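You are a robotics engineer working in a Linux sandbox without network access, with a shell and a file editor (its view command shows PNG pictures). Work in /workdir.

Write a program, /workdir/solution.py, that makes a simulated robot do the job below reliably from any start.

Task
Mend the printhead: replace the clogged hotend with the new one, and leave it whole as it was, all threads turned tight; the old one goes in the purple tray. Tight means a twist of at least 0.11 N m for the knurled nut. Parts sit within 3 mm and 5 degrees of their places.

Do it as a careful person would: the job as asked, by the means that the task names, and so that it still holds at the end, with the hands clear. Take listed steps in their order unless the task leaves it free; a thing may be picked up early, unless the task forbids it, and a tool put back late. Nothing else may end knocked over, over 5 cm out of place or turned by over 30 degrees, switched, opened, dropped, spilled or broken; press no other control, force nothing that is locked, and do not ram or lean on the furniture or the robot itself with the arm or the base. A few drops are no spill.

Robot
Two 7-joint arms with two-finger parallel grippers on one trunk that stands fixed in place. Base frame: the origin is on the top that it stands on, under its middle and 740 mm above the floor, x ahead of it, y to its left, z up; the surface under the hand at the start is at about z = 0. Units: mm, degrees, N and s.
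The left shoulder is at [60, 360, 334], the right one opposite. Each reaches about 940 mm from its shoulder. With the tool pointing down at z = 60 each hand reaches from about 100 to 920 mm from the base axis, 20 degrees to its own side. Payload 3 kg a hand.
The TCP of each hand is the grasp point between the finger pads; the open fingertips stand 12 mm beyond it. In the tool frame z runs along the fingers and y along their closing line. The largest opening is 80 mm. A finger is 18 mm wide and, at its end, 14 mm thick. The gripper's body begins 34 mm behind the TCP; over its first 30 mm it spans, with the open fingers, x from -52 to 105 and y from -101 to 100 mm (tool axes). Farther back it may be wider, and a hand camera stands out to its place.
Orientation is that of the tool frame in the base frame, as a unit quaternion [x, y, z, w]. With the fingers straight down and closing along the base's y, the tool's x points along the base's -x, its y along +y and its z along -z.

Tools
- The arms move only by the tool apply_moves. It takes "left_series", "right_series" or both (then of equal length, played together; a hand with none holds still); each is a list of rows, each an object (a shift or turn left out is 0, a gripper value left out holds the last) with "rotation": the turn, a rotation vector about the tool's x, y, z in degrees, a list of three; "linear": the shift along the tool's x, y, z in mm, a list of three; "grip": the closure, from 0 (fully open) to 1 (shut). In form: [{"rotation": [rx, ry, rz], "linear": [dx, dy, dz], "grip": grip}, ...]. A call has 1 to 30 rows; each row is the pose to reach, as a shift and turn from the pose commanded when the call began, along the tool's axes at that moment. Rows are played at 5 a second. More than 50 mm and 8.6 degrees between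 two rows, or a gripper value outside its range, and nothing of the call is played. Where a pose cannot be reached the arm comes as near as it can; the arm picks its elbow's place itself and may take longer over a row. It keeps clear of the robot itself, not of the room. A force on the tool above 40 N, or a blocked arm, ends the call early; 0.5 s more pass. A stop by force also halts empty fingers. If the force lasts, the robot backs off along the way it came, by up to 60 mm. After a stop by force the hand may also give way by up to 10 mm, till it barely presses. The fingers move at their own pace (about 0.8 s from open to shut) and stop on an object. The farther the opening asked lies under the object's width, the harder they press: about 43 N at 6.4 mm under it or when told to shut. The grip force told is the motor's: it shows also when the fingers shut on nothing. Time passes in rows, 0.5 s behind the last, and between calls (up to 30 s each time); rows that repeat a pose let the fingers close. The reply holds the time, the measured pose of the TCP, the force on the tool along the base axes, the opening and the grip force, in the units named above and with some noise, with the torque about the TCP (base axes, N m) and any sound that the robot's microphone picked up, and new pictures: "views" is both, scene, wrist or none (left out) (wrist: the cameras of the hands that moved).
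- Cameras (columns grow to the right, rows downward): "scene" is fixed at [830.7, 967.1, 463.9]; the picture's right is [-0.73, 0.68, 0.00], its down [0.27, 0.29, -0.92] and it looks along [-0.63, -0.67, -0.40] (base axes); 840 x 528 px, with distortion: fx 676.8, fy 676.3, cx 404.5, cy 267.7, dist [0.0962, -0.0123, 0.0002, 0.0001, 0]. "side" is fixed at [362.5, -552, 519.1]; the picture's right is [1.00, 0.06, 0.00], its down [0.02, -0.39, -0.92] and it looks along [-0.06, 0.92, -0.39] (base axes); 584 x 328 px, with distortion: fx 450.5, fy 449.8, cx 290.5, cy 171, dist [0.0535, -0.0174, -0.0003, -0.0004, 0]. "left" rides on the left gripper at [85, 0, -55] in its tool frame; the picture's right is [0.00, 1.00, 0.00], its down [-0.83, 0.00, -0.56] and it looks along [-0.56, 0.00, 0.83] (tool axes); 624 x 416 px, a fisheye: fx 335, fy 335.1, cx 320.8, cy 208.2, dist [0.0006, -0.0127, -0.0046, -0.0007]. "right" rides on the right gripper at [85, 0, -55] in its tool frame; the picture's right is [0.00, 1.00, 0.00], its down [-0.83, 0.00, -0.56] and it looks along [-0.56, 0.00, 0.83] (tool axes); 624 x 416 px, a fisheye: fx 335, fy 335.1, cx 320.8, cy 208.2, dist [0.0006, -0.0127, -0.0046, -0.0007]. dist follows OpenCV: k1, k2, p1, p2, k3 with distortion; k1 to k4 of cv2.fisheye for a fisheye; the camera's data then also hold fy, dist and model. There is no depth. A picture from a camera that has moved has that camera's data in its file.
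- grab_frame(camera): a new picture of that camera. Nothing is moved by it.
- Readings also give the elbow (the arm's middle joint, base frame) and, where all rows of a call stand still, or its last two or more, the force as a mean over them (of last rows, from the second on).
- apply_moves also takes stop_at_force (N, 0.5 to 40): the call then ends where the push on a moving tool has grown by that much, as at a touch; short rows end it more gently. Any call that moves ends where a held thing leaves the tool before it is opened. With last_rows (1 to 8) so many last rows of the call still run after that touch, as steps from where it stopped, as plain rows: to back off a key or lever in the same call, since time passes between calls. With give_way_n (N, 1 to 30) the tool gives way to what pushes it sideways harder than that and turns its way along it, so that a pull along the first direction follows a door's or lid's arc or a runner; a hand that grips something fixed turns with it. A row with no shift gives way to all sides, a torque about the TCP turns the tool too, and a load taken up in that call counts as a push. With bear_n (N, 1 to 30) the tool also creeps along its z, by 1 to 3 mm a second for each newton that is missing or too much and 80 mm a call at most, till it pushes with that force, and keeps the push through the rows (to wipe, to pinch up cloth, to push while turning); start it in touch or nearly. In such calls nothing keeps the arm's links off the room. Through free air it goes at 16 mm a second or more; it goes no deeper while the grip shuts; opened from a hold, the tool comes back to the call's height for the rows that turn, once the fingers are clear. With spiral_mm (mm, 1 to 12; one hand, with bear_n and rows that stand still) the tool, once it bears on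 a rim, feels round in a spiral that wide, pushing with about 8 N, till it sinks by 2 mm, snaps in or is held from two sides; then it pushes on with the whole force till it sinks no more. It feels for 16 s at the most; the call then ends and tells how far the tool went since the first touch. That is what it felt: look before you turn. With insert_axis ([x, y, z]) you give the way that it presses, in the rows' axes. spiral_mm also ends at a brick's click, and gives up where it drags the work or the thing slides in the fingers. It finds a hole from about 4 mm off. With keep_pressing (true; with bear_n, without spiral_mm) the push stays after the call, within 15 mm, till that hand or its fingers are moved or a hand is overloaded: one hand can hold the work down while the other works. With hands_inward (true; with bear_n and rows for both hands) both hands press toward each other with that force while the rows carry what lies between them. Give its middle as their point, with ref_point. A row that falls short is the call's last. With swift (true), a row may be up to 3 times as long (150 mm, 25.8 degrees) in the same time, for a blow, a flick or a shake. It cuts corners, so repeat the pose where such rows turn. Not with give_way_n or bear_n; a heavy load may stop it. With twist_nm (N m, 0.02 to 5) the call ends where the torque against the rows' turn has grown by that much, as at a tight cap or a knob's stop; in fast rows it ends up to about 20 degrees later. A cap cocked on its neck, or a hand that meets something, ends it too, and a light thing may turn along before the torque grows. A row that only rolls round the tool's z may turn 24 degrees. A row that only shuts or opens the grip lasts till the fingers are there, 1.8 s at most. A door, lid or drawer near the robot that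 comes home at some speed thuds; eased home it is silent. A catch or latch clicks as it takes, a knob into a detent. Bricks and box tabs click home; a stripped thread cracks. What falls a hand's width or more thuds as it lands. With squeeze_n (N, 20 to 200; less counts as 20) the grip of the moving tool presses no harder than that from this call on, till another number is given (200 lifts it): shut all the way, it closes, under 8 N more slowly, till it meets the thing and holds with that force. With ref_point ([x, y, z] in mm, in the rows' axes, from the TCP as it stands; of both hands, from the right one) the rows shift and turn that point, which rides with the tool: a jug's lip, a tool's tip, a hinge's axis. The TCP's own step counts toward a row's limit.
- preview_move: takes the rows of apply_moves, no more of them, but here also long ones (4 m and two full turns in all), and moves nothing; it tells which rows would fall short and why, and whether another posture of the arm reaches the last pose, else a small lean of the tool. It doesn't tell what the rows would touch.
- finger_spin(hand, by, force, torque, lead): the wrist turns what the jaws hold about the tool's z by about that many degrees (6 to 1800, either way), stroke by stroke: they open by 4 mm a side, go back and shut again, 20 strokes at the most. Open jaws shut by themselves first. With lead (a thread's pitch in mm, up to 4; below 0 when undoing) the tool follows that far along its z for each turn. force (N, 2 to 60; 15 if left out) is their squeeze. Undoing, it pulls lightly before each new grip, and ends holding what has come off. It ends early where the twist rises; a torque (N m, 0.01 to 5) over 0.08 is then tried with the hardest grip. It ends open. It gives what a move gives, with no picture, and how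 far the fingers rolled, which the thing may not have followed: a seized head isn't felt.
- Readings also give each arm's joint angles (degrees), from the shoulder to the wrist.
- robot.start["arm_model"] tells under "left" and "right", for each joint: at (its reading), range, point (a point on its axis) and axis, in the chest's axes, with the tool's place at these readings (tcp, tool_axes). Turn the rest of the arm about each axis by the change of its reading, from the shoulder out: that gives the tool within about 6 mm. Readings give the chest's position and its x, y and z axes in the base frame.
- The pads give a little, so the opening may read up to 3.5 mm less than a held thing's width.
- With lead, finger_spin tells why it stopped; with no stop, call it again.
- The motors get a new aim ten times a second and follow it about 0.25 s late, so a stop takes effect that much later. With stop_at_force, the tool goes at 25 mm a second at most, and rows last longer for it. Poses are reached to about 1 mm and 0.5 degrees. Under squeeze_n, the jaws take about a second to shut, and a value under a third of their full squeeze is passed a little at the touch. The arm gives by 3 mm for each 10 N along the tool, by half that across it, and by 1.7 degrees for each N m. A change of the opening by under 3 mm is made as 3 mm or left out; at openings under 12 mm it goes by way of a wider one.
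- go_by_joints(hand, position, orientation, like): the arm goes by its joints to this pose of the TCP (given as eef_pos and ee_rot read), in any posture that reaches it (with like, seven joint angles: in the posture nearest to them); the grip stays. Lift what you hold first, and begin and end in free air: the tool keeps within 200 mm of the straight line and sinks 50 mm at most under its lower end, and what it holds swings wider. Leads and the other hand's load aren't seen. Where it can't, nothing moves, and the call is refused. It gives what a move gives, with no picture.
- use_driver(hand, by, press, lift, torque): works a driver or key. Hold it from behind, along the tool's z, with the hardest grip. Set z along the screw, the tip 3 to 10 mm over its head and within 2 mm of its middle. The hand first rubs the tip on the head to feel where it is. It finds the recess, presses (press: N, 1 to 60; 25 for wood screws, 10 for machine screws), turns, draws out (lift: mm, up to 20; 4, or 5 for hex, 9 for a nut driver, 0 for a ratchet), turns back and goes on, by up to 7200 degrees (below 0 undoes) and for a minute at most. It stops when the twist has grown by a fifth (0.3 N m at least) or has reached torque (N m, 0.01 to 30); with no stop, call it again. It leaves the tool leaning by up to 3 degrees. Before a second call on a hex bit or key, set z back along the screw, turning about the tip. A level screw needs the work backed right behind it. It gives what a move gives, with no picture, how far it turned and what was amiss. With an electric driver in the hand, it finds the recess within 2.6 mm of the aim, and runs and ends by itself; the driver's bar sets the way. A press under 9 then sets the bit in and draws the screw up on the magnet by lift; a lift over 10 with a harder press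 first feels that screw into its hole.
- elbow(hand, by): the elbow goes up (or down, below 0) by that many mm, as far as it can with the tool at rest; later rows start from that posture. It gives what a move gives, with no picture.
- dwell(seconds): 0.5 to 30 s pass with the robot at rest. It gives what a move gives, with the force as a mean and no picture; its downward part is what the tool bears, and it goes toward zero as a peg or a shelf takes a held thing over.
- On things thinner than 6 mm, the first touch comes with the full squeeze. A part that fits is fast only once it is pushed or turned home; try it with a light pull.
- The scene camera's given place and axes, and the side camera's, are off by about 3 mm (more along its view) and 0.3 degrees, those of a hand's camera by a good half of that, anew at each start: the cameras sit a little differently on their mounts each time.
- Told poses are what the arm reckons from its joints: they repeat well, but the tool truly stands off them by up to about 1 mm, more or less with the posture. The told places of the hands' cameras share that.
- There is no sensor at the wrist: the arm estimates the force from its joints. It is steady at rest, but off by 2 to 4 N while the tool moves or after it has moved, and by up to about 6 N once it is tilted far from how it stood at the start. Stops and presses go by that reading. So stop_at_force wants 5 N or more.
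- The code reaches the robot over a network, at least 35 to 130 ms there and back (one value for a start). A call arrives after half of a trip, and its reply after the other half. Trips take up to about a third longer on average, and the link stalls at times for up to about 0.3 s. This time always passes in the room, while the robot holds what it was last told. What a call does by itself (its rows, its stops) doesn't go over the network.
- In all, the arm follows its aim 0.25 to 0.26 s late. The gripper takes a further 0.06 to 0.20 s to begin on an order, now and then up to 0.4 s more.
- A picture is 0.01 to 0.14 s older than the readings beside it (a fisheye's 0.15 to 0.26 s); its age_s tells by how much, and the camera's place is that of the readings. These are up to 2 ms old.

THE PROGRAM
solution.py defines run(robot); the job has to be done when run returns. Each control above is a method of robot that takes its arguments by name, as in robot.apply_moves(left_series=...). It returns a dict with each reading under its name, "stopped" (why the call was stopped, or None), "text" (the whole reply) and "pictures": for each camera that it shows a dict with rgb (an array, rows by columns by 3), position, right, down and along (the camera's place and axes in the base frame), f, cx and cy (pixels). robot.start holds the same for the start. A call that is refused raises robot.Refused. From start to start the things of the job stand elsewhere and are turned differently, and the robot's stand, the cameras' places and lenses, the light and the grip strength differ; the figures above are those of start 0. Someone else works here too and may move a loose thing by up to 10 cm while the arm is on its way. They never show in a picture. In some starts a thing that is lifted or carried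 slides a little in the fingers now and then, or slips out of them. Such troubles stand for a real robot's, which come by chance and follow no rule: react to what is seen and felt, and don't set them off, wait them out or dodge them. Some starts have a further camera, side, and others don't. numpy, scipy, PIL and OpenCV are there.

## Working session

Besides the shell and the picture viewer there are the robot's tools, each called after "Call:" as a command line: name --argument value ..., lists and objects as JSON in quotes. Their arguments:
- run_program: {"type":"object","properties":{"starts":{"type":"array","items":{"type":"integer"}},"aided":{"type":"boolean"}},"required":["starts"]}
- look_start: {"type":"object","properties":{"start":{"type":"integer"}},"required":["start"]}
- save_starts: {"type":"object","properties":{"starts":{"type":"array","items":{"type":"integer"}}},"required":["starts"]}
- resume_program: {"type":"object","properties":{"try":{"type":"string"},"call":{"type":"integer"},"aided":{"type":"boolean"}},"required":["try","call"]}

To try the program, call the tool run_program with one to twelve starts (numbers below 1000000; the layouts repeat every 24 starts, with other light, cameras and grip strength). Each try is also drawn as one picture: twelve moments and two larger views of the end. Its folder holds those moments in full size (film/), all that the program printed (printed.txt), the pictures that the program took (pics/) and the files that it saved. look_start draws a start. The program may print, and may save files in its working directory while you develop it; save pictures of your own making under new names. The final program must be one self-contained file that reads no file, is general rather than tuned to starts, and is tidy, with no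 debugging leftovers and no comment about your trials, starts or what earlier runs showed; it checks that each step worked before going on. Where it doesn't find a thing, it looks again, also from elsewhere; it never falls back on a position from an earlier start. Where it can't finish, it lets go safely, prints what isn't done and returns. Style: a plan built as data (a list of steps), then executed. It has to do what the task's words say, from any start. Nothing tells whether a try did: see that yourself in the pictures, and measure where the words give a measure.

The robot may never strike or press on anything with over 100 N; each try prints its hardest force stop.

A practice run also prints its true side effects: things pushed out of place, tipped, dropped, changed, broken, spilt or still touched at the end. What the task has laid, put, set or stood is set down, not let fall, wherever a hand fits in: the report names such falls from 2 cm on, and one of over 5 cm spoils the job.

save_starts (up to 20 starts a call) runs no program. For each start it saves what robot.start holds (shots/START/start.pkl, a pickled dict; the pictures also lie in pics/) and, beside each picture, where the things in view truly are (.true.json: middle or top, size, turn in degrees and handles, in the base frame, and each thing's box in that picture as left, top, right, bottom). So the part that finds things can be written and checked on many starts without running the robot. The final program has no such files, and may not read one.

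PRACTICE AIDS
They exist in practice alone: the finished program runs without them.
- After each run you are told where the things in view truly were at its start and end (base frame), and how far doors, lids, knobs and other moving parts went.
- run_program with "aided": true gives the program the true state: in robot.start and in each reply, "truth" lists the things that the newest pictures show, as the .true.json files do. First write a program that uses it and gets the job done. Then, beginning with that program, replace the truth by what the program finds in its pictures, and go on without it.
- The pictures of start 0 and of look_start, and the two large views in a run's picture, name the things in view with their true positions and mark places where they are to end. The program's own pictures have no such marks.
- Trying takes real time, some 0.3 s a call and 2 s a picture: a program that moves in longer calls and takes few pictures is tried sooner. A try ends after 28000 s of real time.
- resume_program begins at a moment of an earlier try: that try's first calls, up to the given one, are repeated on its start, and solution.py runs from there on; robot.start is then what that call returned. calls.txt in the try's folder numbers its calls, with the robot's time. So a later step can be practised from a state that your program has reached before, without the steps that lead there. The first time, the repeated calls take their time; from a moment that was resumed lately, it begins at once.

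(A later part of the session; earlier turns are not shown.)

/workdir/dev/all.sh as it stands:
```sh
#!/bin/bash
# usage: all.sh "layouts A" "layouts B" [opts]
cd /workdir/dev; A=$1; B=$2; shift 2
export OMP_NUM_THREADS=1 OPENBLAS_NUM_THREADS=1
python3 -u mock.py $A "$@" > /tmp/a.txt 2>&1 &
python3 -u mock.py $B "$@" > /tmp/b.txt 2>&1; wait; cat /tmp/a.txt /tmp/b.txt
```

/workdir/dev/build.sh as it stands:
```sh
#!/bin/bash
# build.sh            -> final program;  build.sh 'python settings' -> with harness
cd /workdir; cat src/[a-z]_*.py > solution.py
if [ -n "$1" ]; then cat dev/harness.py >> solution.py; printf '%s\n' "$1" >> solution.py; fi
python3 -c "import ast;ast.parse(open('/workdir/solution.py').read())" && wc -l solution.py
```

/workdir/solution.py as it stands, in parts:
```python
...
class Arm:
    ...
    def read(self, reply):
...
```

```bash
cd /workdir/dev; timeout 400 ./all.sh "4 16 20" "1 9 21" slip=0.25 tip=1 >/dev/null; cat /tmp/a.txt /tmp/b.txt | cut -c1-170
```

```text
4 OK  ['right'] sim 767 calls 411 swings 69 pics 65 strokes 42 cpu 54 max 20 leaflet 63 carried s [21.  0.  0.] top 162 slid 
      Trying to take off the shroud: the shroud slipped out of the fingers x1
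      Trying to take off the neck clamp: the clamp slipped out of the fingers x1
16 OK  ['right'] sim 1024 calls 570 swings 135 pics 85 strokes 42 cpu 120 max 66 leaflet 26 carried s [48.2  3.8  0. ] top 358 slid 
      Trying to take off the shroud: the shroud slipped out of the fingers x1
      Trying to take off the neck clamp: the clamp slipped out of the fingers x1
      Trying to put on the neck clamp: the clamp slipped out of the fingers x2
20 OK  ['right'] sim 1006 calls 556 swings 129 pics 79 strokes 42 cpu 104 max 30 leaflet inf carried s [34.7  0.   0.9] top 171 slid [40. 71.]
      Trying to take off the grille: the grille slipped out of the fingers x1
      Trying to take off the fan: the fan slipped out of the fingers x1
1 OK  ['right'] sim 995 calls 547 swings 128 pics 86 strokes 42 cpu 105 max 62 leaflet 0 carried s [39.6  0.   0.1] top 163 slid 
      Trying to take off the shroud: the shroud slipped out of the fingers x1
      Trying to take off the neck clamp: the clamp slipped out of the fingers x1
      Trying to put on the neck clamp: the clamp slipped out of the fingers x3
9 OK  ['right'] sim 805 calls 437 swings 82 pics 67 strokes 42 cpu 77 max 34 leaflet 35 carried s [21.4  0.   0. ] top 161 slid 
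      Trying to take off the shroud: the shroud slipped out of the fingers x1
      Trying to take off the neck clamp: the clamp slipped out of the fingers x1
21 OK  ['right'] sim 1315 calls 748 swings 224 pics 118 strokes 42 cpu 144 max 104 leaflet 32 carried s [54.6  0.   0. ] top 175 slid 
      Trying to take off the shroud: the shroud slipped out of the fingers x1
      Trying to take off the neck clamp: the clamp slipped out of the fingers x1
      Trying to put on the neck clamp: the clamp slipped out of the fingers x5
```

```bash
cd /workdir/dev; export OMP_NUM_THREADS=1; timeout 300 python3 mock.py 1 slip=0.25 tip=1 -v 2>&1 | grep -E "leaflet|clamp" | cut -c1-220 | head -30; awk 'length>120' ../src/*.py
```

```text
  take off the neck clamp                  2.4s cpu 37 sim 6 swings [ 529.17 -138.56    0.  ] ('r', [13, 23, 11, 133, -10, 25, 89])
      leaflet 9 right 1 0 ball 23 [ 258. -154.  162.   55.] room -1 [ 77.  37. -39. 152.  -8. -18.  61.] ['straddle', 'descend', '<genexpr>', 'feel', 'play']
      leaflet 7 right 1 0 ball 23 [ 259. -157.  161.   55.] room -3 [ 77.  37. -40. 152.  -9. -18.  62.] ['straddle', 'descend', '<genexpr>', 'feel', 'play']
      leaflet 4 right 1 0 ball 23 [ 259. -159.  160.   55.] room -5 [ 78.  38. -40. 152. -10. -19.  64.] ['straddle', 'descend', '<genexpr>', 'feel', 'play']
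      leaflet 2 right 1 0 ball 23 [ 260. -161.  159.   55.] room -8 [ 78.  38. -40. 152. -11. -19.  65.] ['straddle', 'descend', '<genexpr>', 'feel', 'play']
      leaflet 0 right 1 0 ball 23 [ 261. -164.  160.   55.] room -9 [ 78.  38. -41. 152. -13. -19.  66.] ['pick', 'm_close', 'close_on', 'grip', 'play']
  put on the neck clamp                    43.6s cpu 322 sim 72 swings [ 568.67 -238.34   45.  ] ('r', [20, 16, -6, 133, 3, 32, -12])
1 OK  ['right'] sim 995 calls 547 swings 128 pics 86 strokes 42 cpu 75 max 44 leaflet 0 carried s [39.6  0.   0.1] top 163 slid 
      Trying to take off the neck clamp: the clamp slipped out of the fingers x1
      Trying to put on the neck clamp: the clamp slipped out of the fingers x3
```

```bash
cd /workdir; cp -r src /tmp/src_v10; dev/build.sh "$(cat dev/drops.py)
ATTEMPTS = 8"; python3 -c "import ast;ast.parse(open('solution.py').read())"; tail -3 solution.py
```

```text
2322 solution.py
        perform(job, lambda job, nut: (job.stand_up(nut), job.bring(nut, [job.head.place @ nut.seat @ pose(rz=t) for t in range(0, 360, 30)], job.square_holds(nut, job.team)), job.set_down(nut)), name, 'carry the ' + name)
STOP = 17
ATTEMPTS = 8
```

Call:
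run_program --starts '[342,354,349,358]' --aided true

```text
start 342: the program ran to its end; ended at 2526 s after 1521 calls; force stops 1, the hardest at 40 N; side effects: none; picture: runs/028_start342/film.png
truly, at the start (base frame, mm): head carriage middle [290.0, 275.0, 51.0], turned -139.0 degrees; new hotend middle [225.0, 431.0, 11.0], turned -44.0 degrees; neck clamp middle [287.0, 278.0, 52.0], turned -139.0 degrees; cooling duct middle [255.0, 315.0, 52.0], turned -139.0 degrees; fan shroud middle [274.0, 293.0, 64.0], turned -139.0 degrees; head fan middle [274.0, 293.0, 76.0], turned -139.0 degrees; fan grille middle [274.0, 293.0, 88.0], turned -139.0 degrees; knurled nut middle [302.0, 291.0, 98.0], turned -139.0 degrees; knurled nut middle [246.0, 295.0, 98.0], turned -139.0 degrees; clogged hotend middle [272.0, 295.0, 45.0], turned -139.0 degrees; purple tray top [81.0, 166.0, 4.0], turned -138.0 degrees; leaflet middle [533.0, 142.0, 133.0], turned -143.0 degrees; leaflet middle [793.0, -121.0, 133.0], turned 45.0 degrees; sun gear middle [293.0, -18.0, 19.0], turned -140.0 degrees
truly, at the end (base frame, mm): head carriage middle [290.0, 275.0, 51.0], turned -140.0 degrees; new hotend middle [272.0, 296.0, 45.0], turned 39.0 degrees; neck clamp middle [287.0, 278.0, 52.0], turned -140.0 degrees; cooling duct middle [176.0, 96.0, 7.0], turned 106.0 degrees; fan shroud middle [178.0, -19.0, 5.0], turned -141.0 degrees; head fan middle [229.0, 102.0, 8.0], turned -163.0 degrees; fan grille middle [182.0, 210.0, 4.0], turned -22.0 degrees; knurled nut middle [234.0, 224.0, 6.0], turned 105.0 degrees; knurled nut middle [169.0, 258.0, 6.0], turned -108.0 degrees; clogged hotend middle [76.0, 185.0, 15.0], turned -41.0 degrees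; purple tray top [83.0, 137.0, 4.0], turned -126.0 degrees; purple tray middle [83.0, 137.0, 14.0], turned -126.0 degrees; sun gear middle [293.0, -18.0, 19.0], turned -140.0 degrees; planet gear middle [-46.0, -103.0, 11.0], turned -134.0 degrees; leaflet middle [538.0, 138.0, 133.0], turned -142.0 degrees
f the fingers
Trying to take off the grille: the grille slipped out of the fingers
Trying to take off the fan: the fan slipped out of the fingers
Trying to take off the shroud: the shroud slipped out of the fingers
Trying to take off the cooling duct: the duct slipped out of the fingers
Trying to take off the neck clamp: the clamp slipped out of the fingers
Trying to put the clogged hotend in the purple tray: the old hotend slipped out of the fingers
Trying to put the clogged hotend in the purple tray: the right arm fell short
Trying to put the clogged hotend in the purple tray: the right arm fell short
Trying to put the clogged hotend in the purple tray: the fingers do not get round the old hotend
Trying to put the clogged hotend in the purple tray: the fingers do not get round the old hotend
Trying to put the clogged hotend in the purple tray: the fingers do not get round the old hotend
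Trying to put the clogged hotend in the purple tray: stopped in row 1 (right hand): the held thing left the tool; the commanded pose is now the measured one
Trying to put the clogged hotend in the purple tray: the old hotend is not where it was
STEP FAILED put the clogged hotend in the purple tray
Trying to put in the new hotend: the new hotend slipped out of the fingers
Trying to put in the new hotend: the fingers do not get round the new hotend
Trying to put in the new hotend: the new hotend slipped out of the fingers
Trying to put on the neck clamp: the clamp is not where it was
Trying to put on the neck clamp: the fan slipped out of the fingers
Trying to put on the neck clamp: no hand gets at the clamp
Trying to put on the neck clamp: no hand gets at the clamp
Trying to put on the neck clamp: no hand gets at the clamp
Trying to put on the neck clamp: no hand gets at the clamp
Trying to put on the neck clamp: no hand gets at the clamp
Trying to put on the cooling duct: the duct is not where it was
Trying to put on the cooling duct: the duct slipped out of the fingers
Trying to put on the cooling duct: the fingers do not get round the duct
Trying to put on the cooling duct: the fingers do not get round the duct
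Trying to put on the cooling duct: the fingers do not get round the duct
Trying to put on the cooling duct: the fingers do not get round the duct
Trying to put on the cooling duct: the fingers do not get round the duct
Trying to put on the cooling duct: the fingers do not get round the duct
STEP FAILED put on the cooling duct
FAILED at 13 put on the cooling duct

start 354: the program ran to its end; ended at 3903 s after 2336 calls; force stops 0; side effects: wh clogged was dropped, not set down; picture: runs/028_start354/film.png
truly, at the start (base frame, mm): head carriage middle [337.0, 385.0, 51.0], turned -171.0 degrees; new hotend middle [230.0, 545.0, 11.0], turned 158.0 degrees; neck clamp middle [337.0, 389.0, 52.0], turned -171.0 degrees; cooling duct middle [329.0, 437.0, 52.0], turned -171.0 degrees; fan shroud middle [333.0, 409.0, 64.0], turned -171.0 degrees; head fan middle [333.0, 409.0, 76.0], turned -171.0 degrees; fan grille middle [333.0, 409.0, 88.0], turned -171.0 degrees; knurled nut middle [356.0, 392.0, 98.0], turned -171.0 degrees; knurled nut middle [311.0, 425.0, 98.0], turned -171.0 degrees; clogged hotend middle [333.0, 412.0, 45.0], turned -171.0 degrees; purple tray top [180.0, 255.0, 4.0], turned 152.0 degrees; leaflet middle [793.0, -121.0, 133.0], turned 45.0 degrees; blue mailer left lid wing middle [935.0, -408.0, 2.0], turned to 0.0 degrees (shut 90.0, open 0.0); blue mailer tuck flap middle [947.0, -275.0, 2.0], turned to -0.0 degrees (shut 90.0, open 0.0); pipe clip middle [846.0, -578.0, 8.0], turned 33.0 degrees; blue mailer lid middle [1007.0, -336.0, 2.0], turned to -0.0 degrees (shut 90.0, open 0.0)
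truly, at the end (base frame, mm): head carriage middle [336.0, 306.0, 51.0], turned -170.0 degrees; new hotend middle [332.0, 332.0, 45.0], turned 10.0 degrees; neck clamp middle [335.0, 309.0, 52.0], turned -171.0 degrees; cooling duct middle [327.0, 357.0, 52.0], turned -170.0 degrees; fan shroud middle [332.0, 329.0, 64.0], turned -80.0 degrees; head fan middle [245.0, 279.0, 8.0], turned -130.0 degrees; fan grille middle [236.0, 89.0, 4.0], turned -171.0 degrees; knurled nut middle [298.0, 243.0, 19.0], turned -72.0 degrees; knurled nut middle [293.0, 330.0, 19.0], turned -101.0 degrees; clogged hotend middle [244.0, 333.0, 11.0], turned -132.0 degrees; purple tray top [166.0, 238.0, 4.0], turned 141.0 degrees; purple tray middle [166.0, 238.0, 14.0], turned 141.0 degrees; leaflet middle [590.0, 195.0, 133.0], turned -146.0 degrees; sun gear middle [290.0, -18.0, 19.0], turned -141.0 degrees
truly, parts that move: blue mailer left lid wing turns from 90 (shut) to 0 (open) degrees: 0 at the start, 0 to 0 on the way, 0 at the end; blue mailer tuck flap turns from 90 (shut) to 0 (open) degrees: -0 at the start, -0 to -0 on the way, -0 at the end; blue mailer lid turns from 90 (shut) to 0 (open) degrees: -0 at the start, -0 to -0 on the way, -0 at the end
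 does not get at the rear nut
Trying to undo the rear nut: the fingers do not get round the rear nut
Trying to undo the rear nut: the fingers do not get round the rear nut
Trying to undo the rear nut: the left hand does not get at the rear nut
Trying to undo the rear nut: the left hand does not get at the rear nut
STEP FAILED undo the rear nut
Trying to take off the grille: the grille slipped out of the fingers
Trying to take off the fan: the fan slipped out of the fingers
Trying to take off the shroud: the shroud slipped out of the fingers
Trying to take off the cooling duct: the duct slipped out of the fingers
Trying to take off the neck clamp: the clamp slipped out of the fingers
Trying to put the clogged hotend in the purple tray: the old hotend slipped out of the fingers
Trying to put the clogged hotend in the purple tray: no hand gets at the old hotend
Trying to put the clogged hotend in the purple tray: the fingers do not get round the old hotend
Trying to put the clogged hotend in the purple tray: the fingers do not get round the old hotend
Trying to put the clogged hotend in the purple tray: the fingers do not get round the old hotend
Trying to put the clogged hotend in the purple tray: the fingers do not get round the old hotend
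Trying to put the clogged hotend in the purple tray: the fingers do not get round the old hotend
Trying to put the clogged hotend in the purple tray: the fingers do not get round the old hotend
STEP FAILED put the clogged hotend in the purple tray
Trying to put in the new hotend: the new hotend slipped out of the fingers
Trying to put in the new hotend: the new hotend slipped out of the fingers
Trying to put on the neck clamp: the right arm fell short
Trying to put on the neck clamp: the clamp slipped out of the fingers
Trying to put on the cooling duct: the duct slipped out of the fingers
Trying to put on the cooling duct: the duct slipped out of the fingers
Trying to put on the shroud: the shroud slipped out of the fingers
Trying to put on the fan: the fan slipped out of the fingers
Trying to put on the fan: the rear nut is not where it was
Trying to put on the fan: the fingers have not got the fan
Trying to put on the fan: no hand gets at the fan
Trying to put on the fan: no hand gets at the fan
Trying to put on the fan: the fingers have not got the fan
Trying to put on the fan: no hand gets at the fan
Trying to put on the fan: the fingers do not get round the fan
STEP FAILED put on the fan
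FAILED at 15 put on the fan

start 349: the program ran to its end; ended at 1738 s after 971 calls; force stops 0; side effects: none; picture: runs/028_start349/film.png
truly, at the start (base frame, mm): head carriage middle [436.0, -94.0, 51.0], turned -159.0 degrees; new hotend middle [339.0, 124.0, 11.0], turned -65.0 degrees; neck clamp middle [434.0, -90.0, 52.0], turned -159.0 degrees; cooling duct middle [417.0, -44.0, 52.0], turned -159.0 degrees; fan shroud middle [427.0, -71.0, 64.0], turned -159.0 degrees; head fan middle [427.0, -71.0, 76.0], turned -159.0 degrees; fan grille middle [427.0, -71.0, 88.0], turned -159.0 degrees; knurled nut middle [453.0, -83.0, 98.0], turned -159.0 degrees; knurled nut middle [401.0, -60.0, 98.0], turned -159.0 degrees; clogged hotend middle [426.0, -68.0, 45.0], turned -159.0 degrees; purple tray top [202.0, 25.0, 4.0], turned 132.0 degrees; leaflet middle [355.0, -400.0, 133.0], turned 129.0 degrees
truly, at the end (base frame, mm): head carriage middle [435.0, -93.0, 51.0], turned -159.0 degrees; new hotend middle [401.0, 70.0, 11.0], turned -34.0 degrees; neck clamp middle [571.0, -335.0, 7.0], turned 155.0 degrees; cooling duct middle [182.0, 68.0, 11.0], turned -153.0 degrees; fan shroud middle [619.0, -167.0, 5.0], turned 156.0 degrees; head fan middle [285.0, -78.0, 8.0], turned 71.0 degrees; fan grille middle [642.0, -286.0, 4.0], turned -151.0 degrees; knurled nut middle [523.0, -165.0, 6.0], turned -72.0 degrees; knurled nut middle [549.0, -264.0, 6.0], turned -60.0 degrees; clogged hotend middle [204.0, 31.0, 15.0], turned 129.0 degrees; purple tray top [203.0, 28.0, 4.0], turned 131.0 degrees; purple tray middle [203.0, 28.0, 14.0], turned 131.0 degrees
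Trying to undo the front nut: the front nut slipped out of the fingers
Trying to undo the rear nut: the rear nut slipped out of the fingers
Trying to take off the grille: the grille slipped out of the fingers
Trying to take off the fan: the fan slipped out of the fingers
Trying to take off the fan: the fingers do not get round the fan
Trying to take off the fan: the fingers have not got the fan
Trying to take off the fan: the right arm fell short
Trying to take off the fan: the right arm fell short
Trying to take off the shroud: the shroud slipped out of the fingers
Trying to take off the cooling duct: the duct slipped out of the fingers
Trying to take off the neck clamp: the clamp slipped out of the fingers
Trying to put the clogged hotend in the purple tray: the old hotend slipped out of the fingers
Trying to put in the new hotend: the new hotend slipped out of the fingers
Trying to put in the new hotend: the new hotend slipped out of the fingers
Trying to put in the new hotend: no hand can take the new hotend the right way
Trying to put in the new hotend: no hand can take the new hotend the right way
Trying to put in the new hotend: no hand can take the new hotend the right way
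Trying to put in the new hotend: no hand can take the new hotend the right way
Trying to put in the new hotend: no hand can take the new hotend the right way
Trying to put in the new hotend: no hand can take the new hotend the right way
STEP FAILED put in the new hotend
FAILED at 11 put in the new hotend

start 358: the program ran to its end; ended at 2206 s after 1403 calls; force stops 0; side effects: wh clogged was dropped, not set down; picture: runs/028_start358/film.png
truly, at the start (base frame, mm): head carriage middle [705.0, -311.0, 51.0], turned 144.0 degrees; new hotend middle [502.0, -215.0, 11.0], turned -164.0 degrees; neck clamp middle [707.0, -308.0, 52.0], turned 144.0 degrees; cooling duct middle [736.0, -268.0, 52.0], turned 144.0 degrees; fan shroud middle [719.0, -292.0, 64.0], turned 144.0 degrees; head fan middle [719.0, -292.0, 76.0], turned 144.0 degrees; fan grille middle [719.0, -292.0, 88.0], turned 144.0 degrees; knurled nut middle [723.0, -320.0, 98.0], turned 144.0 degrees; knurled nut middle [714.0, -264.0, 98.0], turned 144.0 degrees; clogged hotend middle [721.0, -289.0, 45.0], turned 144.0 degrees; purple tray top [532.0, -83.0, 4.0], turned -57.0 degrees; leaflet middle [366.0, -541.0, 133.0], turned 145.0 degrees; purple tray middle [532.0, -83.0, 14.0], turned -57.0 degrees; sun gear middle [195.0, -293.0, 19.0], turned 131.0 degrees
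truly, at the end (base frame, mm): 
ut
Trying to undo the rear nut: the fingers do not get round the rear nut
Trying to undo the rear nut: the fingers do not get round the rear nut
Trying to undo the rear nut: the fingers do not get round the rear nut
Trying to undo the rear nut: the fingers do not get round the rear nut
Trying to undo the rear nut: the fingers do not get round the rear nut
Trying to undo the rear nut: the fingers do not get round the rear nut
STEP FAILED undo the rear nut
Trying to take off the grille: the grille slipped out of the fingers
Trying to take off the fan: the fan slipped out of the fingers
Trying to take off the shroud: the shroud slipped out of the fingers
Trying to take off the cooling duct: the duct slipped out of the fingers
Trying to take off the neck clamp: the clamp slipped out of the fingers
Trying to take off the neck clamp: the grille was in the way
Trying to take off the neck clamp: the fingers do not get round the clamp
Trying to take off the neck clamp: the right arm fell short
Trying to take off the neck clamp: the right arm fell short
Trying to take off the neck clamp: the clamp is not where it seemed to be
Trying to take off the neck clamp: the clamp is nowhere to be seen
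Trying to take off the neck clamp: the clamp is nowhere to be seen
STEP FAILED take off the neck clamp
Trying to put the clogged hotend in the purple tray: the old hotend slipped out of the fingers
Trying to put the clogged hotend in the purple tray: the fingers do not get round the old hotend
Trying to put the clogged hotend in the purple tray: the fingers have not got the old hotend
Trying to put the clogged hotend in the purple tray: the old hotend slipped out of the fingers
Trying to put in the new hotend: the new hotend slipped out of the fingers
Trying to put in the new hotend: the new hotend is not where it seemed to be
Trying to put in the new hotend: the new hotend slipped out of the fingers
Trying to put on the neck clamp: the clamp is nowhere to be seen
Trying to put on the neck clamp: the clamp is nowhere to be seen
Trying to put on the neck clamp: the clamp is nowhere to be seen
Trying to put on the neck clamp: the clamp is nowhere to be seen
Trying to put on the neck clamp: the clamp is nowhere to be seen
Trying to put on the neck clamp: the clamp is nowhere to be seen
Trying to put on the neck clamp: the clamp is nowhere to be seen
Trying to put on the neck clamp: the clamp is nowhere to be seen
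STEP FAILED put on the neck clamp
FAILED at 12 put on the neck clamp
```

```bash
cd /workdir/dev; cat sumlog.py; for s in 342 354 349 358; do echo "#### $s"; python3 sumlog.py 028_start$s 2>&1 | cut -c1-150 | head -0; done; python3 fs.py >/dev/null; ls ../runs/028_start342 | head -5
```

```text
import sys,re
run=sys.argv[1]; steps=[int(a) for a in sys.argv[2:] if a.isdigit()]; V='-v' in sys.argv; step=-1; pic=0
for l in open(f'/workdir/runs/{run}/log.txt'):
    l=l.rstrip()
    if l.startswith('===='): step=int(l.split()[2])
    m=re.match(r'\s+pic (\d+)',l)
    if m: pic=int(m[1])
    if steps and step not in steps: continue
    if l.startswith('===='): print(l[:70]) if steps else None
    elif l.startswith('>>>'): print(step,re.sub(r'\.(?=[ \]])','',l[4:]))
    elif l.startswith('!!!'):
        if 'slipped' not in l: print('   !',l.split(': ',1)[-1][:60])
    elif 'identified' in l: print('   p%d'%pic,l.strip().replace('identified','id').replace('true ',''))
    elif V and 'sightings' in l: print('   p%d'%pic,l.strip().replace('.0','')[:150])
    elif V and re.search('close_on|descend<|rescue',l): print('     ',re.sub(r' +\d+\+ *\d+s| \[[-\d ]+\]( |$)',' ',l)[:125])
#### 342
#### 354
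#### 349
#### 358
calls.txt
film
film.png
log.txt
pics
```

```bash
cd /workdir/dev; for s in 349 358; do echo "#### $s"; python3 sumlog.py 028_start$s 2>&1 | cut -c1-120; done
```

```text
#### 349
3 DROPPED front nut from [411 -67 156] way [ 79 -87   0] head at [427 -71]
   p15 id False front nut side [0] yaw -0 d[-0.4  0.3] dz -2.1 dyaw -0.0 tilt 0
   p16 id False front nut side [0] yaw -0 d[-0.4  0.3] dz -2.1 dyaw -0.0 tilt 0
   p17 id False front nut side [0] yaw -0 d[-0.4  0.3] dz -2.1 dyaw -0.0 tilt 0
   p18 id True front nut side [0] yaw 80 d[-0.2  1. ] dz -0.1 dyaw -0.0 tilt 0
4 DROPPED rear nut from [ 516 -152  156] way [ 56 -97   0] head at [426 -71]
   p23 id False rear nut side [0] yaw -0 d[ 0.1 -1.4] dz -0.1 dyaw -0.0 tilt 0
   p24 id True rear nut side [0] yaw -85 d[0.5 0.1] dz -0.1 dyaw 0.0 tilt 0
5 DROPPED grille from [ 541 -149  158] way [ 71 -85   0] head at [426 -71]
   p29 id False grille side [1] yaw -140 d[  5. -13.] dz -0.1 dyaw 11.0 tilt 16
   p30 id False grille side [0] yaw -140 d[  5. -13.] dz -0.1 dyaw 11.0 tilt 16
   p31 id False grille side [0] yaw -140 d[  5. -13.] dz -0.1 dyaw 11.0 tilt 16
   p32 id True grille side [0] yaw 30 d[-0.1  0.5] dz -0.1 dyaw 0.6 tilt 0
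6 DROPPED fan from [436 -75 155] way [ 46 -22   0] head at [426 -71]
   p37 id False fan side [0] yaw -60 d[-47.9  -3.7] dz -42.1 dyaw -35.0 tilt 87
   p38 id False fan side [0] yaw -60 d[-48.9  -3.7] dz -42.1 dyaw -33.0 tilt 86
   p39 id False fan side [0] yaw -60 d[-47.9  -3.7] dz -42.1 dyaw -34.0 tilt 86
   ! the fingers do not get round the fan
   p40 id False fan side [0] yaw -112 d[-43.5 -26.1] dz -49.1 dyaw 36.8 tilt 61
   p41 id False fan side [0] yaw -112 d[-43.5 -26.1] dz -49.1 dyaw 36.8 tilt 61
   p42 id False fan side [0] yaw -112 d[-40.5 -28.1] dz -50.1 dyaw -42.2 tilt 53
   ! the fingers have not got the fan
   p46 id False fan side [0] yaw 70 d[8.  2.3] dz 12.9 dyaw -38.0 tilt 53
   p47 id False fan side [0] yaw 70 d[8.  2.3] dz 12.9 dyaw -38.0 tilt 53
   p48 id False fan side [0] yaw 70 d[8.  2.3] dz 12.9 dyaw -38.0 tilt 53
   ! the right arm fell short
   ! the right arm fell short
   p49 id False fan side [0] yaw -140 d[ -3.  -19.7] dz 31.9 dyaw 35.0 tilt 48
   p50 id False fan side [0] yaw -140 d[ -3.  -19.7] dz 31.9 dyaw 35.0 tilt 48
   p51 id False fan side [0] yaw -140 d[ -3.  -19.7] dz 31.9 dyaw 35.0 tilt 48
   p52 id True fan side [0] yaw -19 d[-0.7  0.6] dz -0.1 dyaw 0.2 tilt 0
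7 DROPPED shroud from [426 -70 140] way [-0  0 15] head at [426 -70]
   p57 id True shroud side [0] yaw -159 d[-0.4  0. ] dz 0.1 dyaw 0.0 tilt 0
8 DROPPED duct from [317 101 156] way [-56  48  -0] head at [426 -71]
   p63 id True duct side [0] yaw -152 d[-0.7 -0.1] dz -0.1 dyaw 0.7 tilt 0
9 DROPPED clamp from [433 -89 141] way [-0 -0 15] head at [426 -71]
   p68 id True clamp side [0] yaw -158 d[-0.6 -0. ] dz -0.2 dyaw 0.5 tilt 0
10 DROPPED old hotend from [350 -19 152] way [-100   41    0] head at [426 -70]
   p74 id False old hotend side [0] yaw 90 d[3.7 1.9] dz 0.9 dyaw -4.0 tilt 81
   p75 id True old hotend side [1] yaw 94 d[-0.8 -0.1] dz 0.9 dyaw -0.5 tilt 81
11 DROPPED new hotend from [390  46 156] way [ 29 -83   0] head at [426 -70]
   p83 id True new hotend side [0] yaw -67 d[0.1 0. ] dz -0.1 dyaw 179.8 tilt 180
11 DROPPED new hotend from [368  30 153] way [ 36 -54  -0] head at [426 -70]
   p90 id False new hotend side [0] yaw -120 d[-1.6 -1.3] dz 0.9 dyaw -174.0 tilt 97
   p91 id True new hotend side [0] yaw -126 d[-0.3 -0.1] dz 0.9 dyaw 180.0 tilt 97
   ! no hand can take the new hotend the right way
   ! no hand can take the new hotend the right way
   ! no hand can take the new hotend the right way
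   ! no hand can take the new hotend the right way
   ! no hand can take the new hotend the right way
   ! no hand can take the new hotend the right way
   ! !!! STEP FAILED put in the new hotend
   ! !!! FAILED at 11 put in the new hotend
#### 358
3 DROPPED front nut from [ 714 -264  143] way [-0  0 15] head at [ 719 -292]
   p15 id True front nut side [0] yaw 145 d[ 0.3 -0.2] dz 0.1 dyaw 0.0 tilt 0
4 DROPPED rear nut from [ 735 -333  155] way [ 25 -33   0] head at [ 718 -291]
   p21 id False rear nut side [0] yaw 90 d[-1.7 -0.4] dz 0.2 dyaw -0.0 tilt 0
   p22 id False rear nut side [0] yaw 90 d[-1.7 -0.4] dz 0.2 dyaw -0.0 tilt 0
   p23 id False rear nut side [0] yaw 90 d[-1.7 -0.4] dz 0.2 dyaw -0.0 tilt 0
   ! the fingers do not get round the rear nut
   p24 id False rear nut side [0] yaw -1 d[0.6 2.7] dz -3.2 dyaw -0.0 tilt 0
   p25 id False rear nut side [0] yaw -1 d[0.6 2.7] dz -3.2 dyaw -0.0 tilt 0
   p26 id False rear nut side [0] yaw -1 d[0.6 2.7] dz -3.2 dyaw -0.0 tilt 0
   ! the fingers do not get round the rear nut
   p27 id False rear nut side [0] yaw -0 d[0.6 2.5] dz -3.2 dyaw 0.0 tilt 0
   p28 id False rear nut side [0] yaw -0 d[0.6 2.5] dz -3.2 dyaw 0.0 tilt 0
   p29 id False rear nut side [0] yaw -0 d[0.6 2.5] dz -3.2 dyaw 0.0 tilt 0
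   ! the fingers do not get round the rear nut
   p30 id False rear nut side [0] yaw -0 d[-4.   0.3] dz -5.0 dyaw -0.0 tilt 0
   p31 id False rear nut side [0] yaw -0 d[-4.   0.3] dz -5.0 dyaw -0.0 tilt 0
   p32 id False rear nut side [0] yaw -0 d[-4.   0.3] dz -5.0 dyaw -0.0 tilt 0
   ! the fingers do not get round the rear nut
   p33 id False rear nut side [0] yaw -1 d[0.6 1.7] dz -2.0 dyaw -0.0 tilt 0
   p34 id False rear nut side [0] yaw -1 d[0.6 1.7] dz -2.0 dyaw -0.0 tilt 0
   p35 id False rear nut side [0] yaw -1 d[0.6 1.7] dz -2.0 dyaw -0.0 tilt 0
   ! the fingers do not get round the rear nut
   p36 id False rear nut side [0] yaw -0 d[-2.3  0.3] dz -3.2 dyaw -0.0 tilt 0
   p37 id False rear nut side [0] yaw -0 d[-2.3  0.3] dz -3.2 dyaw -0.0 tilt 0
   p38 id False rear nut side [0] yaw -0 d[-2.3  0.3] dz -3.2 dyaw -0.0 tilt 0
   ! the fingers do not get round the rear nut
   p39 id False rear nut side [0] yaw -0 d[3.7 2.4] dz -7.2 dyaw 0.0 tilt 0
   p40 id False rear nut side [0] yaw -0 d[3.7 2.4] dz -7.2 dyaw 0.0 tilt 0
   p41 id False rear nut side [0] yaw -0 d[3.7 2.4] dz -7.2 dyaw 0.0 tilt 0
   ! the fingers do not get round the rear nut
   ! !!! STEP FAILED undo the rear nut
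5 DROPPED grille from [ 706 -282  154] way [-100   61   -0] head at [ 719 -291]
   p46 id True grille side [0] yaw 61
6 DROPPED fan from [ 524 -246  169] way [-100    3   -0] head at [ 719 -291]
   p51 id True fan side [2] yaw 154
7 DROPPED shroud from [ 545 -172  168] way [-100   25   -0] head at [ 719 -291]
   p56 id True shroud side [0] yaw 148
8 DROPPED duct from [ 567 -214  175] way [-100    5    0] head at [ 719 -291]
   p61 id True duct side [2] yaw 157
9 DROPPED clamp from [ 515 -226  172] way [-52   7   0] head at [ 719 -291]
   p66 id False clamp side [0] yaw -0
   p67 id False clamp side [0] yaw -0
   p68 id False clamp side [0] yaw -0
   ! the grille was in the way
   p71 id False clamp side [0] yaw 170
   p72 id False clamp side [0] yaw 170
   p73 id False clamp side [0] yaw 170
   ! the fingers do not get round the clamp
   p74 id False clamp side [0] yaw -125
   p75 id False clamp side [0] yaw -125
   p76 id False clamp side [0] yaw -125
   ! the right arm fell short
   ! the right arm fell short
   p77 id False clamp side [0] yaw -125
   p78 id False clamp side [0] yaw -125
   p79 id False clamp side [0] yaw -125
   ! the clamp is not where it seemed to be
   ! the clamp is nowhere to be seen
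   ! the clamp is nowhere to be seen
   ! !!! STEP FAILED take off the neck clamp
10 DROPPED old hotend from [ 671 -220  156] way [-80  91   0] head at [ 714 -296]
   p102 id False old hotend side [0] yaw 90
   p103 id False old hotend side [0] yaw 90
   p104 id False old hotend side [0] yaw 90
   ! the fingers do not get round the old hotend
   p105 id False old hotend side [0] yaw 140
   p106 id False old hotend side [0] yaw 140
   p107 id False old hotend side [0] yaw 140
   ! the fingers have not got the old hotend
   p111 id False old hotend side [0] yaw 30
   p112 id True old hotend side [0] yaw 31
   p123 id False old hotend side [0] yaw 50
   p124 id True old hotend side [0] yaw 49
11 DROPPED new hotend from [ 602 -242  160] way [ 94 -42  -0] head at [ 714 -296]
   p132 id False new hotend side [0] yaw 148
   p133 id False new hotend side [0] yaw 148
   p134 id False new hotend side [0] yaw 148
   ! the new hotend is not where it seemed to be
   p138 id False new hotend side [0] yaw 90
   p139 id True new hotend side [0] yaw 90
11 DROPPED new hotend from [ 496 -133  156] way [-87 -71  -0] head at [ 714 -296]
   p145 id False new hotend side [0] yaw -50
   p146 id True new hotend side [0] yaw -45
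   p150 id False new hotend side [0] yaw -1
   p151 id True new hotend side [0] yaw -2
   ! the clamp is nowhere to be seen
   ! the clamp is nowhere to be seen
   ! the clamp is nowhere to be seen
   ! the clamp is nowhere to be seen
   ! the clamp is nowhere to be seen
   ! the clamp is nowhere to be seen
   ! the clamp is nowhere to be seen
   ! the clamp is nowhere to be seen
   ! !!! STEP FAILED put on the neck clamp
   ! !!! FAILED at 12 put on the neck clamp
```

```bash
cd /workdir/dev; for s in 342 354; do echo "#### $s"; python3 sumlog.py 028_start$s 2>&1 | cut -c1-110 | grep -v "id False"; done; grep -h "====" ../runs/028_start354/log.txt | tail -1
```

```text
#### 342
3 DROPPED front nut from [246 295 155] way [ 23 -37   0] head at [274 293]
   p15 id True front nut side [0] yaw -61 d[-0.4 -0.2] dz 0.1 dyaw -0.0 tilt 0
4 DROPPED rear nut from [286 268 157] way [-20 -50  -0] head at [274 293]
   p22 id True rear nut side [0] yaw -24
5 DROPPED grille from [268 277 158] way [ -39 -100   -0] head at [274 293]
   p27 id True grille side [0] yaw 155
6 DROPPED fan from [251 229 162] way [-23 -72  -0] head at [274 294]
   p35 id True fan side [0] yaw 20 d[-0.8  0.1] dz 0.1 dyaw -0.2 tilt 0
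7 DROPPED shroud from [274 293 134] way [-0  0 15] head at [274 293]
   p40 id True shroud side [0] yaw -141 d[-0.3  0.1] dz 0.8 dyaw 0.3 tilt 0
8 DROPPED duct from [259 310 155] way [70 17 -0] head at [274 293]
   p46 id True duct side [2] yaw -130 d[-6.8  6. ] dz 0.1 dyaw 179.8 tilt 180
9 DROPPED clamp from [283 268 154] way [ -7 -17  -0] head at [274 294]
   p51 id True clamp side [1] yaw 147 d[0.1 0.7] dz 0.1 dyaw -0.7 tilt 90
10 DROPPED old hotend from [261 253 158] way [-100  -65   -0] head at [274 294]
   p57 id True old hotend side [0] yaw 87 d[ 0.2 -0.3] dz 0.1 dyaw 179.8 tilt 180
   ! the right arm fell short
   ! the right arm fell short
   ! the fingers do not get round the old hotend
   ! the fingers do not get round the old hotend
   ! the fingers do not get round the old hotend
   ! stopped in row 1 (right hand): the held thing left the tool;
   ! the old hotend is not where it was
   ! !!! STEP FAILED put the clogged hotend in the purple tray
11 DROPPED new hotend from [233 442  71] way [-0 -0 15] head at [274 294]
   p69 id True new hotend side [1] yaw 6 d[-0.6  0.3] dz 1.1 dyaw 179.6 tilt 95
   ! the fingers do not get round the new hotend
   p73 id True new hotend side [0] yaw 6
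   p79 id True new hotend side [0] yaw -41 d[ 0.4 -1.9] dz 0.1 dyaw -179.6 tilt 180
11 DROPPED new hotend from [319 218 156] way [-50 -59  -0] head at [274 294]
   p89 id True new hotend side [0] yaw -160 d[-0.2 -0.1] dz 1.1 dyaw -179.9 tilt 99
   p95 id True new hotend side [0] yaw -163 d[-1.2  0.9] dz 0.1 dyaw 179.8 tilt 180
   ! the clamp is not where it was
   p106 id True clamp side [1] yaw -97 d[-1.2  0.2] dz 0.1 dyaw -0.4 tilt 90
12 DROPPED fan from [226  97  98] way [ 0 -0 15] head at [274 293]
   ! no hand gets at the clamp
   p112 id True clamp side [1] yaw -98 d[-0.9  0.3] dz 0.1 dyaw -0.5 tilt 90
   ! no hand gets at the clamp
   p122 id True clamp side [1] yaw -97 d[-0.9  0.1] dz 0.1 dyaw -0.4 tilt 90
   ! no hand gets at the clamp
   p133 id True clamp side [1] yaw -98 d[-1.   0.3] dz 0.1 dyaw -0.5 tilt 90
   ! no hand gets at the clamp
   p143 id True clamp side [1] yaw -97 d[-1.2  0.2] dz 0.1 dyaw -0.5 tilt 90
   ! no hand gets at the clamp
   p156 id True clamp side [2] yaw -73 d[-0.4  0.2] dz 0.1 dyaw -0.6 tilt 180
   p158 id True clamp side [2] yaw -77
   p160 id True clamp side [1] yaw -64 d[-0.2  0. ] dz 0.1 dyaw 0.0 tilt 90
   p164 id True clamp side [0] yaw -66 d[1.9 1. ] dz 0.1 dyaw 0.0 tilt 0
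   ! the duct is not where it was
   p174 id True duct side [2] yaw -116 d[-8.7  4.3] dz 0.1 dyaw 179.6 tilt 180
13 DROPPED duct from [405 356  92] way [-0  0 15] head at [274 293]
   p179 id True duct side [2] yaw -115 d[-8.4  3.7] dz 0.1 dyaw 179.9 tilt 180
   p183 id True duct side [2] yaw -74 d[-9.3 -2.3] dz 0.1 dyaw -179.8 tilt 180
   ! the fingers do not get round the duct
   ! the fingers do not get round the duct
   ! the fingers do not get round the duct
   ! the fingers do not get round the duct
   ! the fingers do not get round the duct
   ! the fingers do not get round the duct
   ! !!! STEP FAILED put on the cooling duct
   ! !!! FAILED at 13 put on the cooling duct
#### 354
3 DROPPED front nut from [301 337 157] way [ 16 -81  -0] head at [331 329]
   ! the fingers do not get round the front nut
   ! the fingers do not get round the front nut
   ! the fingers do not get round the front nut
   ! the front nut is not where it seemed to be
   ! the right arm finds no way
   ! the right arm finds no way
   ! stopped in row 1 (right hand): the held thing left the tool;
   ! !!! STEP FAILED undo the front nut
4 DROPPED rear nut from [309 269 163] way [-50 -99  -0] head at [331 329]
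   ! the right hand does not get at the rear nut
   ! no hand gets at the rear nut
   ! the left hand does not get at the rear nut
   ! the fingers do not get round the rear nut
   ! the fingers do not get round the rear nut
   ! the left hand does not get at the rear nut
   ! the left hand does not get at the rear nut
   ! !!! STEP FAILED undo the rear nut
5 DROPPED grille from [332 329 146] way [ 0  0 15] head at [331 329]
   p75 id True grille side [0] yaw -171 d[-0.6  0.1] dz 0.8 dyaw 0.4 tilt 0
6 DROPPED fan from [331 329 137] way [-0 -0 15] head at [331 329]
   p82 id True fan side [0] yaw -170 d[-0.5 -0.5] dz 0.1 dyaw -0.4 tilt 0
7 DROPPED shroud from [293 129 170] way [-23 -67   0] head at [331 329]
   p88 id True shroud side [0] yaw -171 d[-0.9 -0.2] dz 0.0 dyaw 0.2 tilt 0
8 DROPPED duct from [327 351 142] way [ 0  0 15] head at [331 329]
   p93 id True duct side [0] yaw -170 d[-0.9 -0.6] dz 0.4 dyaw -0.2 tilt 0
9 DROPPED clamp from [283 268 160] way [-96 -81   0] head at [331 329]
   p100 id True clamp side [1] yaw -137 d[-0.7 -0.3] dz 0.0 dyaw 0.1 tilt 90
10 DROPPED old hotend from [324 317 156] way [-57 -77   0] head at [331 329]
   ! no hand gets at the old hotend
   ! the fingers do not get round the old hotend
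   ! the fingers do not get round the old hotend
   ! the fingers do not get round the old hotend
   ! the fingers do not get round the old hotend
   ! the fingers do not get round the old hotend
   ! the fingers do not get round the old hotend
   ! !!! STEP FAILED put the clogged hotend in the purple tray
11 DROPPED new hotend from [230 542 155] way [-21 -49   0] head at [331 329]
   p131 id True new hotend side [0] yaw -73 d[-0.5  1.1] dz 1.0 dyaw -0.3 tilt 86
   p134 id True new hotend side [0] yaw -162 d[-1.1 -0.7] dz 0.0 dyaw 179.8 tilt 180
11 DROPPED new hotend from [359 271 185] way [-87 -32   0] head at [331 329]
   p141 id True new hotend side [1] yaw -94 d[-0.3 -0.5] dz 0.0 dyaw 179.0 tilt 90
   p147 id True new hotend side [0] yaw -2 d[0.7 0.3] dz 0.0 dyaw -179.6 tilt 180
   ! the right arm fell short
12 DROPPED clamp from [297 143 163] way [ -12 -100   -0] head at [331 329]
   p168 id True clamp side [1] yaw -92 d[-1.7 -0.7] dz 0.0 dyaw 0.0 tilt 90
   p172 id True clamp side [0] yaw -96 d[ 0.2 -0. ] dz 0.0 dyaw -0.5 tilt 0
   p178 id True duct side [0] yaw -170 d[-0.1 -0.1] dz 0.0 dyaw -0.1 tilt 0
13 DROPPED duct from [289  16 173] way [  1 100  -0] head at [331 329]
   p186 id True duct side [0] yaw 65 d[-1.1  0. ] dz 0.0 dyaw -0.1 tilt 0
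   p191 id True duct side [2] yaw -130 d[-8.1  5.9] dz 0.0 dyaw -179.8 tilt 180
   p195 id True duct side [1] yaw -85 d[-9.  -1.7] dz 0.0 dyaw 179.8 tilt 90
   p199 id True duct side [0] yaw 94 d[-0.4 -0.2] dz 0.0 dyaw 0.1 tilt 0
14 DROPPED shroud from [341 -67 160] way [-50  97  -0] head at [331 329]
   p214 id True shroud side [0] yaw 53 d[-0.1 -0.1] dz 0.0 dyaw 0.2 tilt 0
   p220 id True fan side [0] yaw -126 d[-1.  -1.1] dz 0.0 dyaw -0.7 tilt 0
15 DROPPED fan from [276 280 166] way [36 32  0] head at [331 329]
   ! the rear nut is not where it was
   ! the fingers have not got the fan
   ! no hand gets at the fan
   ! no hand gets at the fan
   ! the fingers have not got the fan
   ! no hand gets at the fan
   ! the fingers do not get round the fan
   ! !!! STEP FAILED put on the fan
   ! !!! FAILED at 15 put on the fan
==== step 15 put on the fan after call 1951 clock 3241.0 real 10598
```

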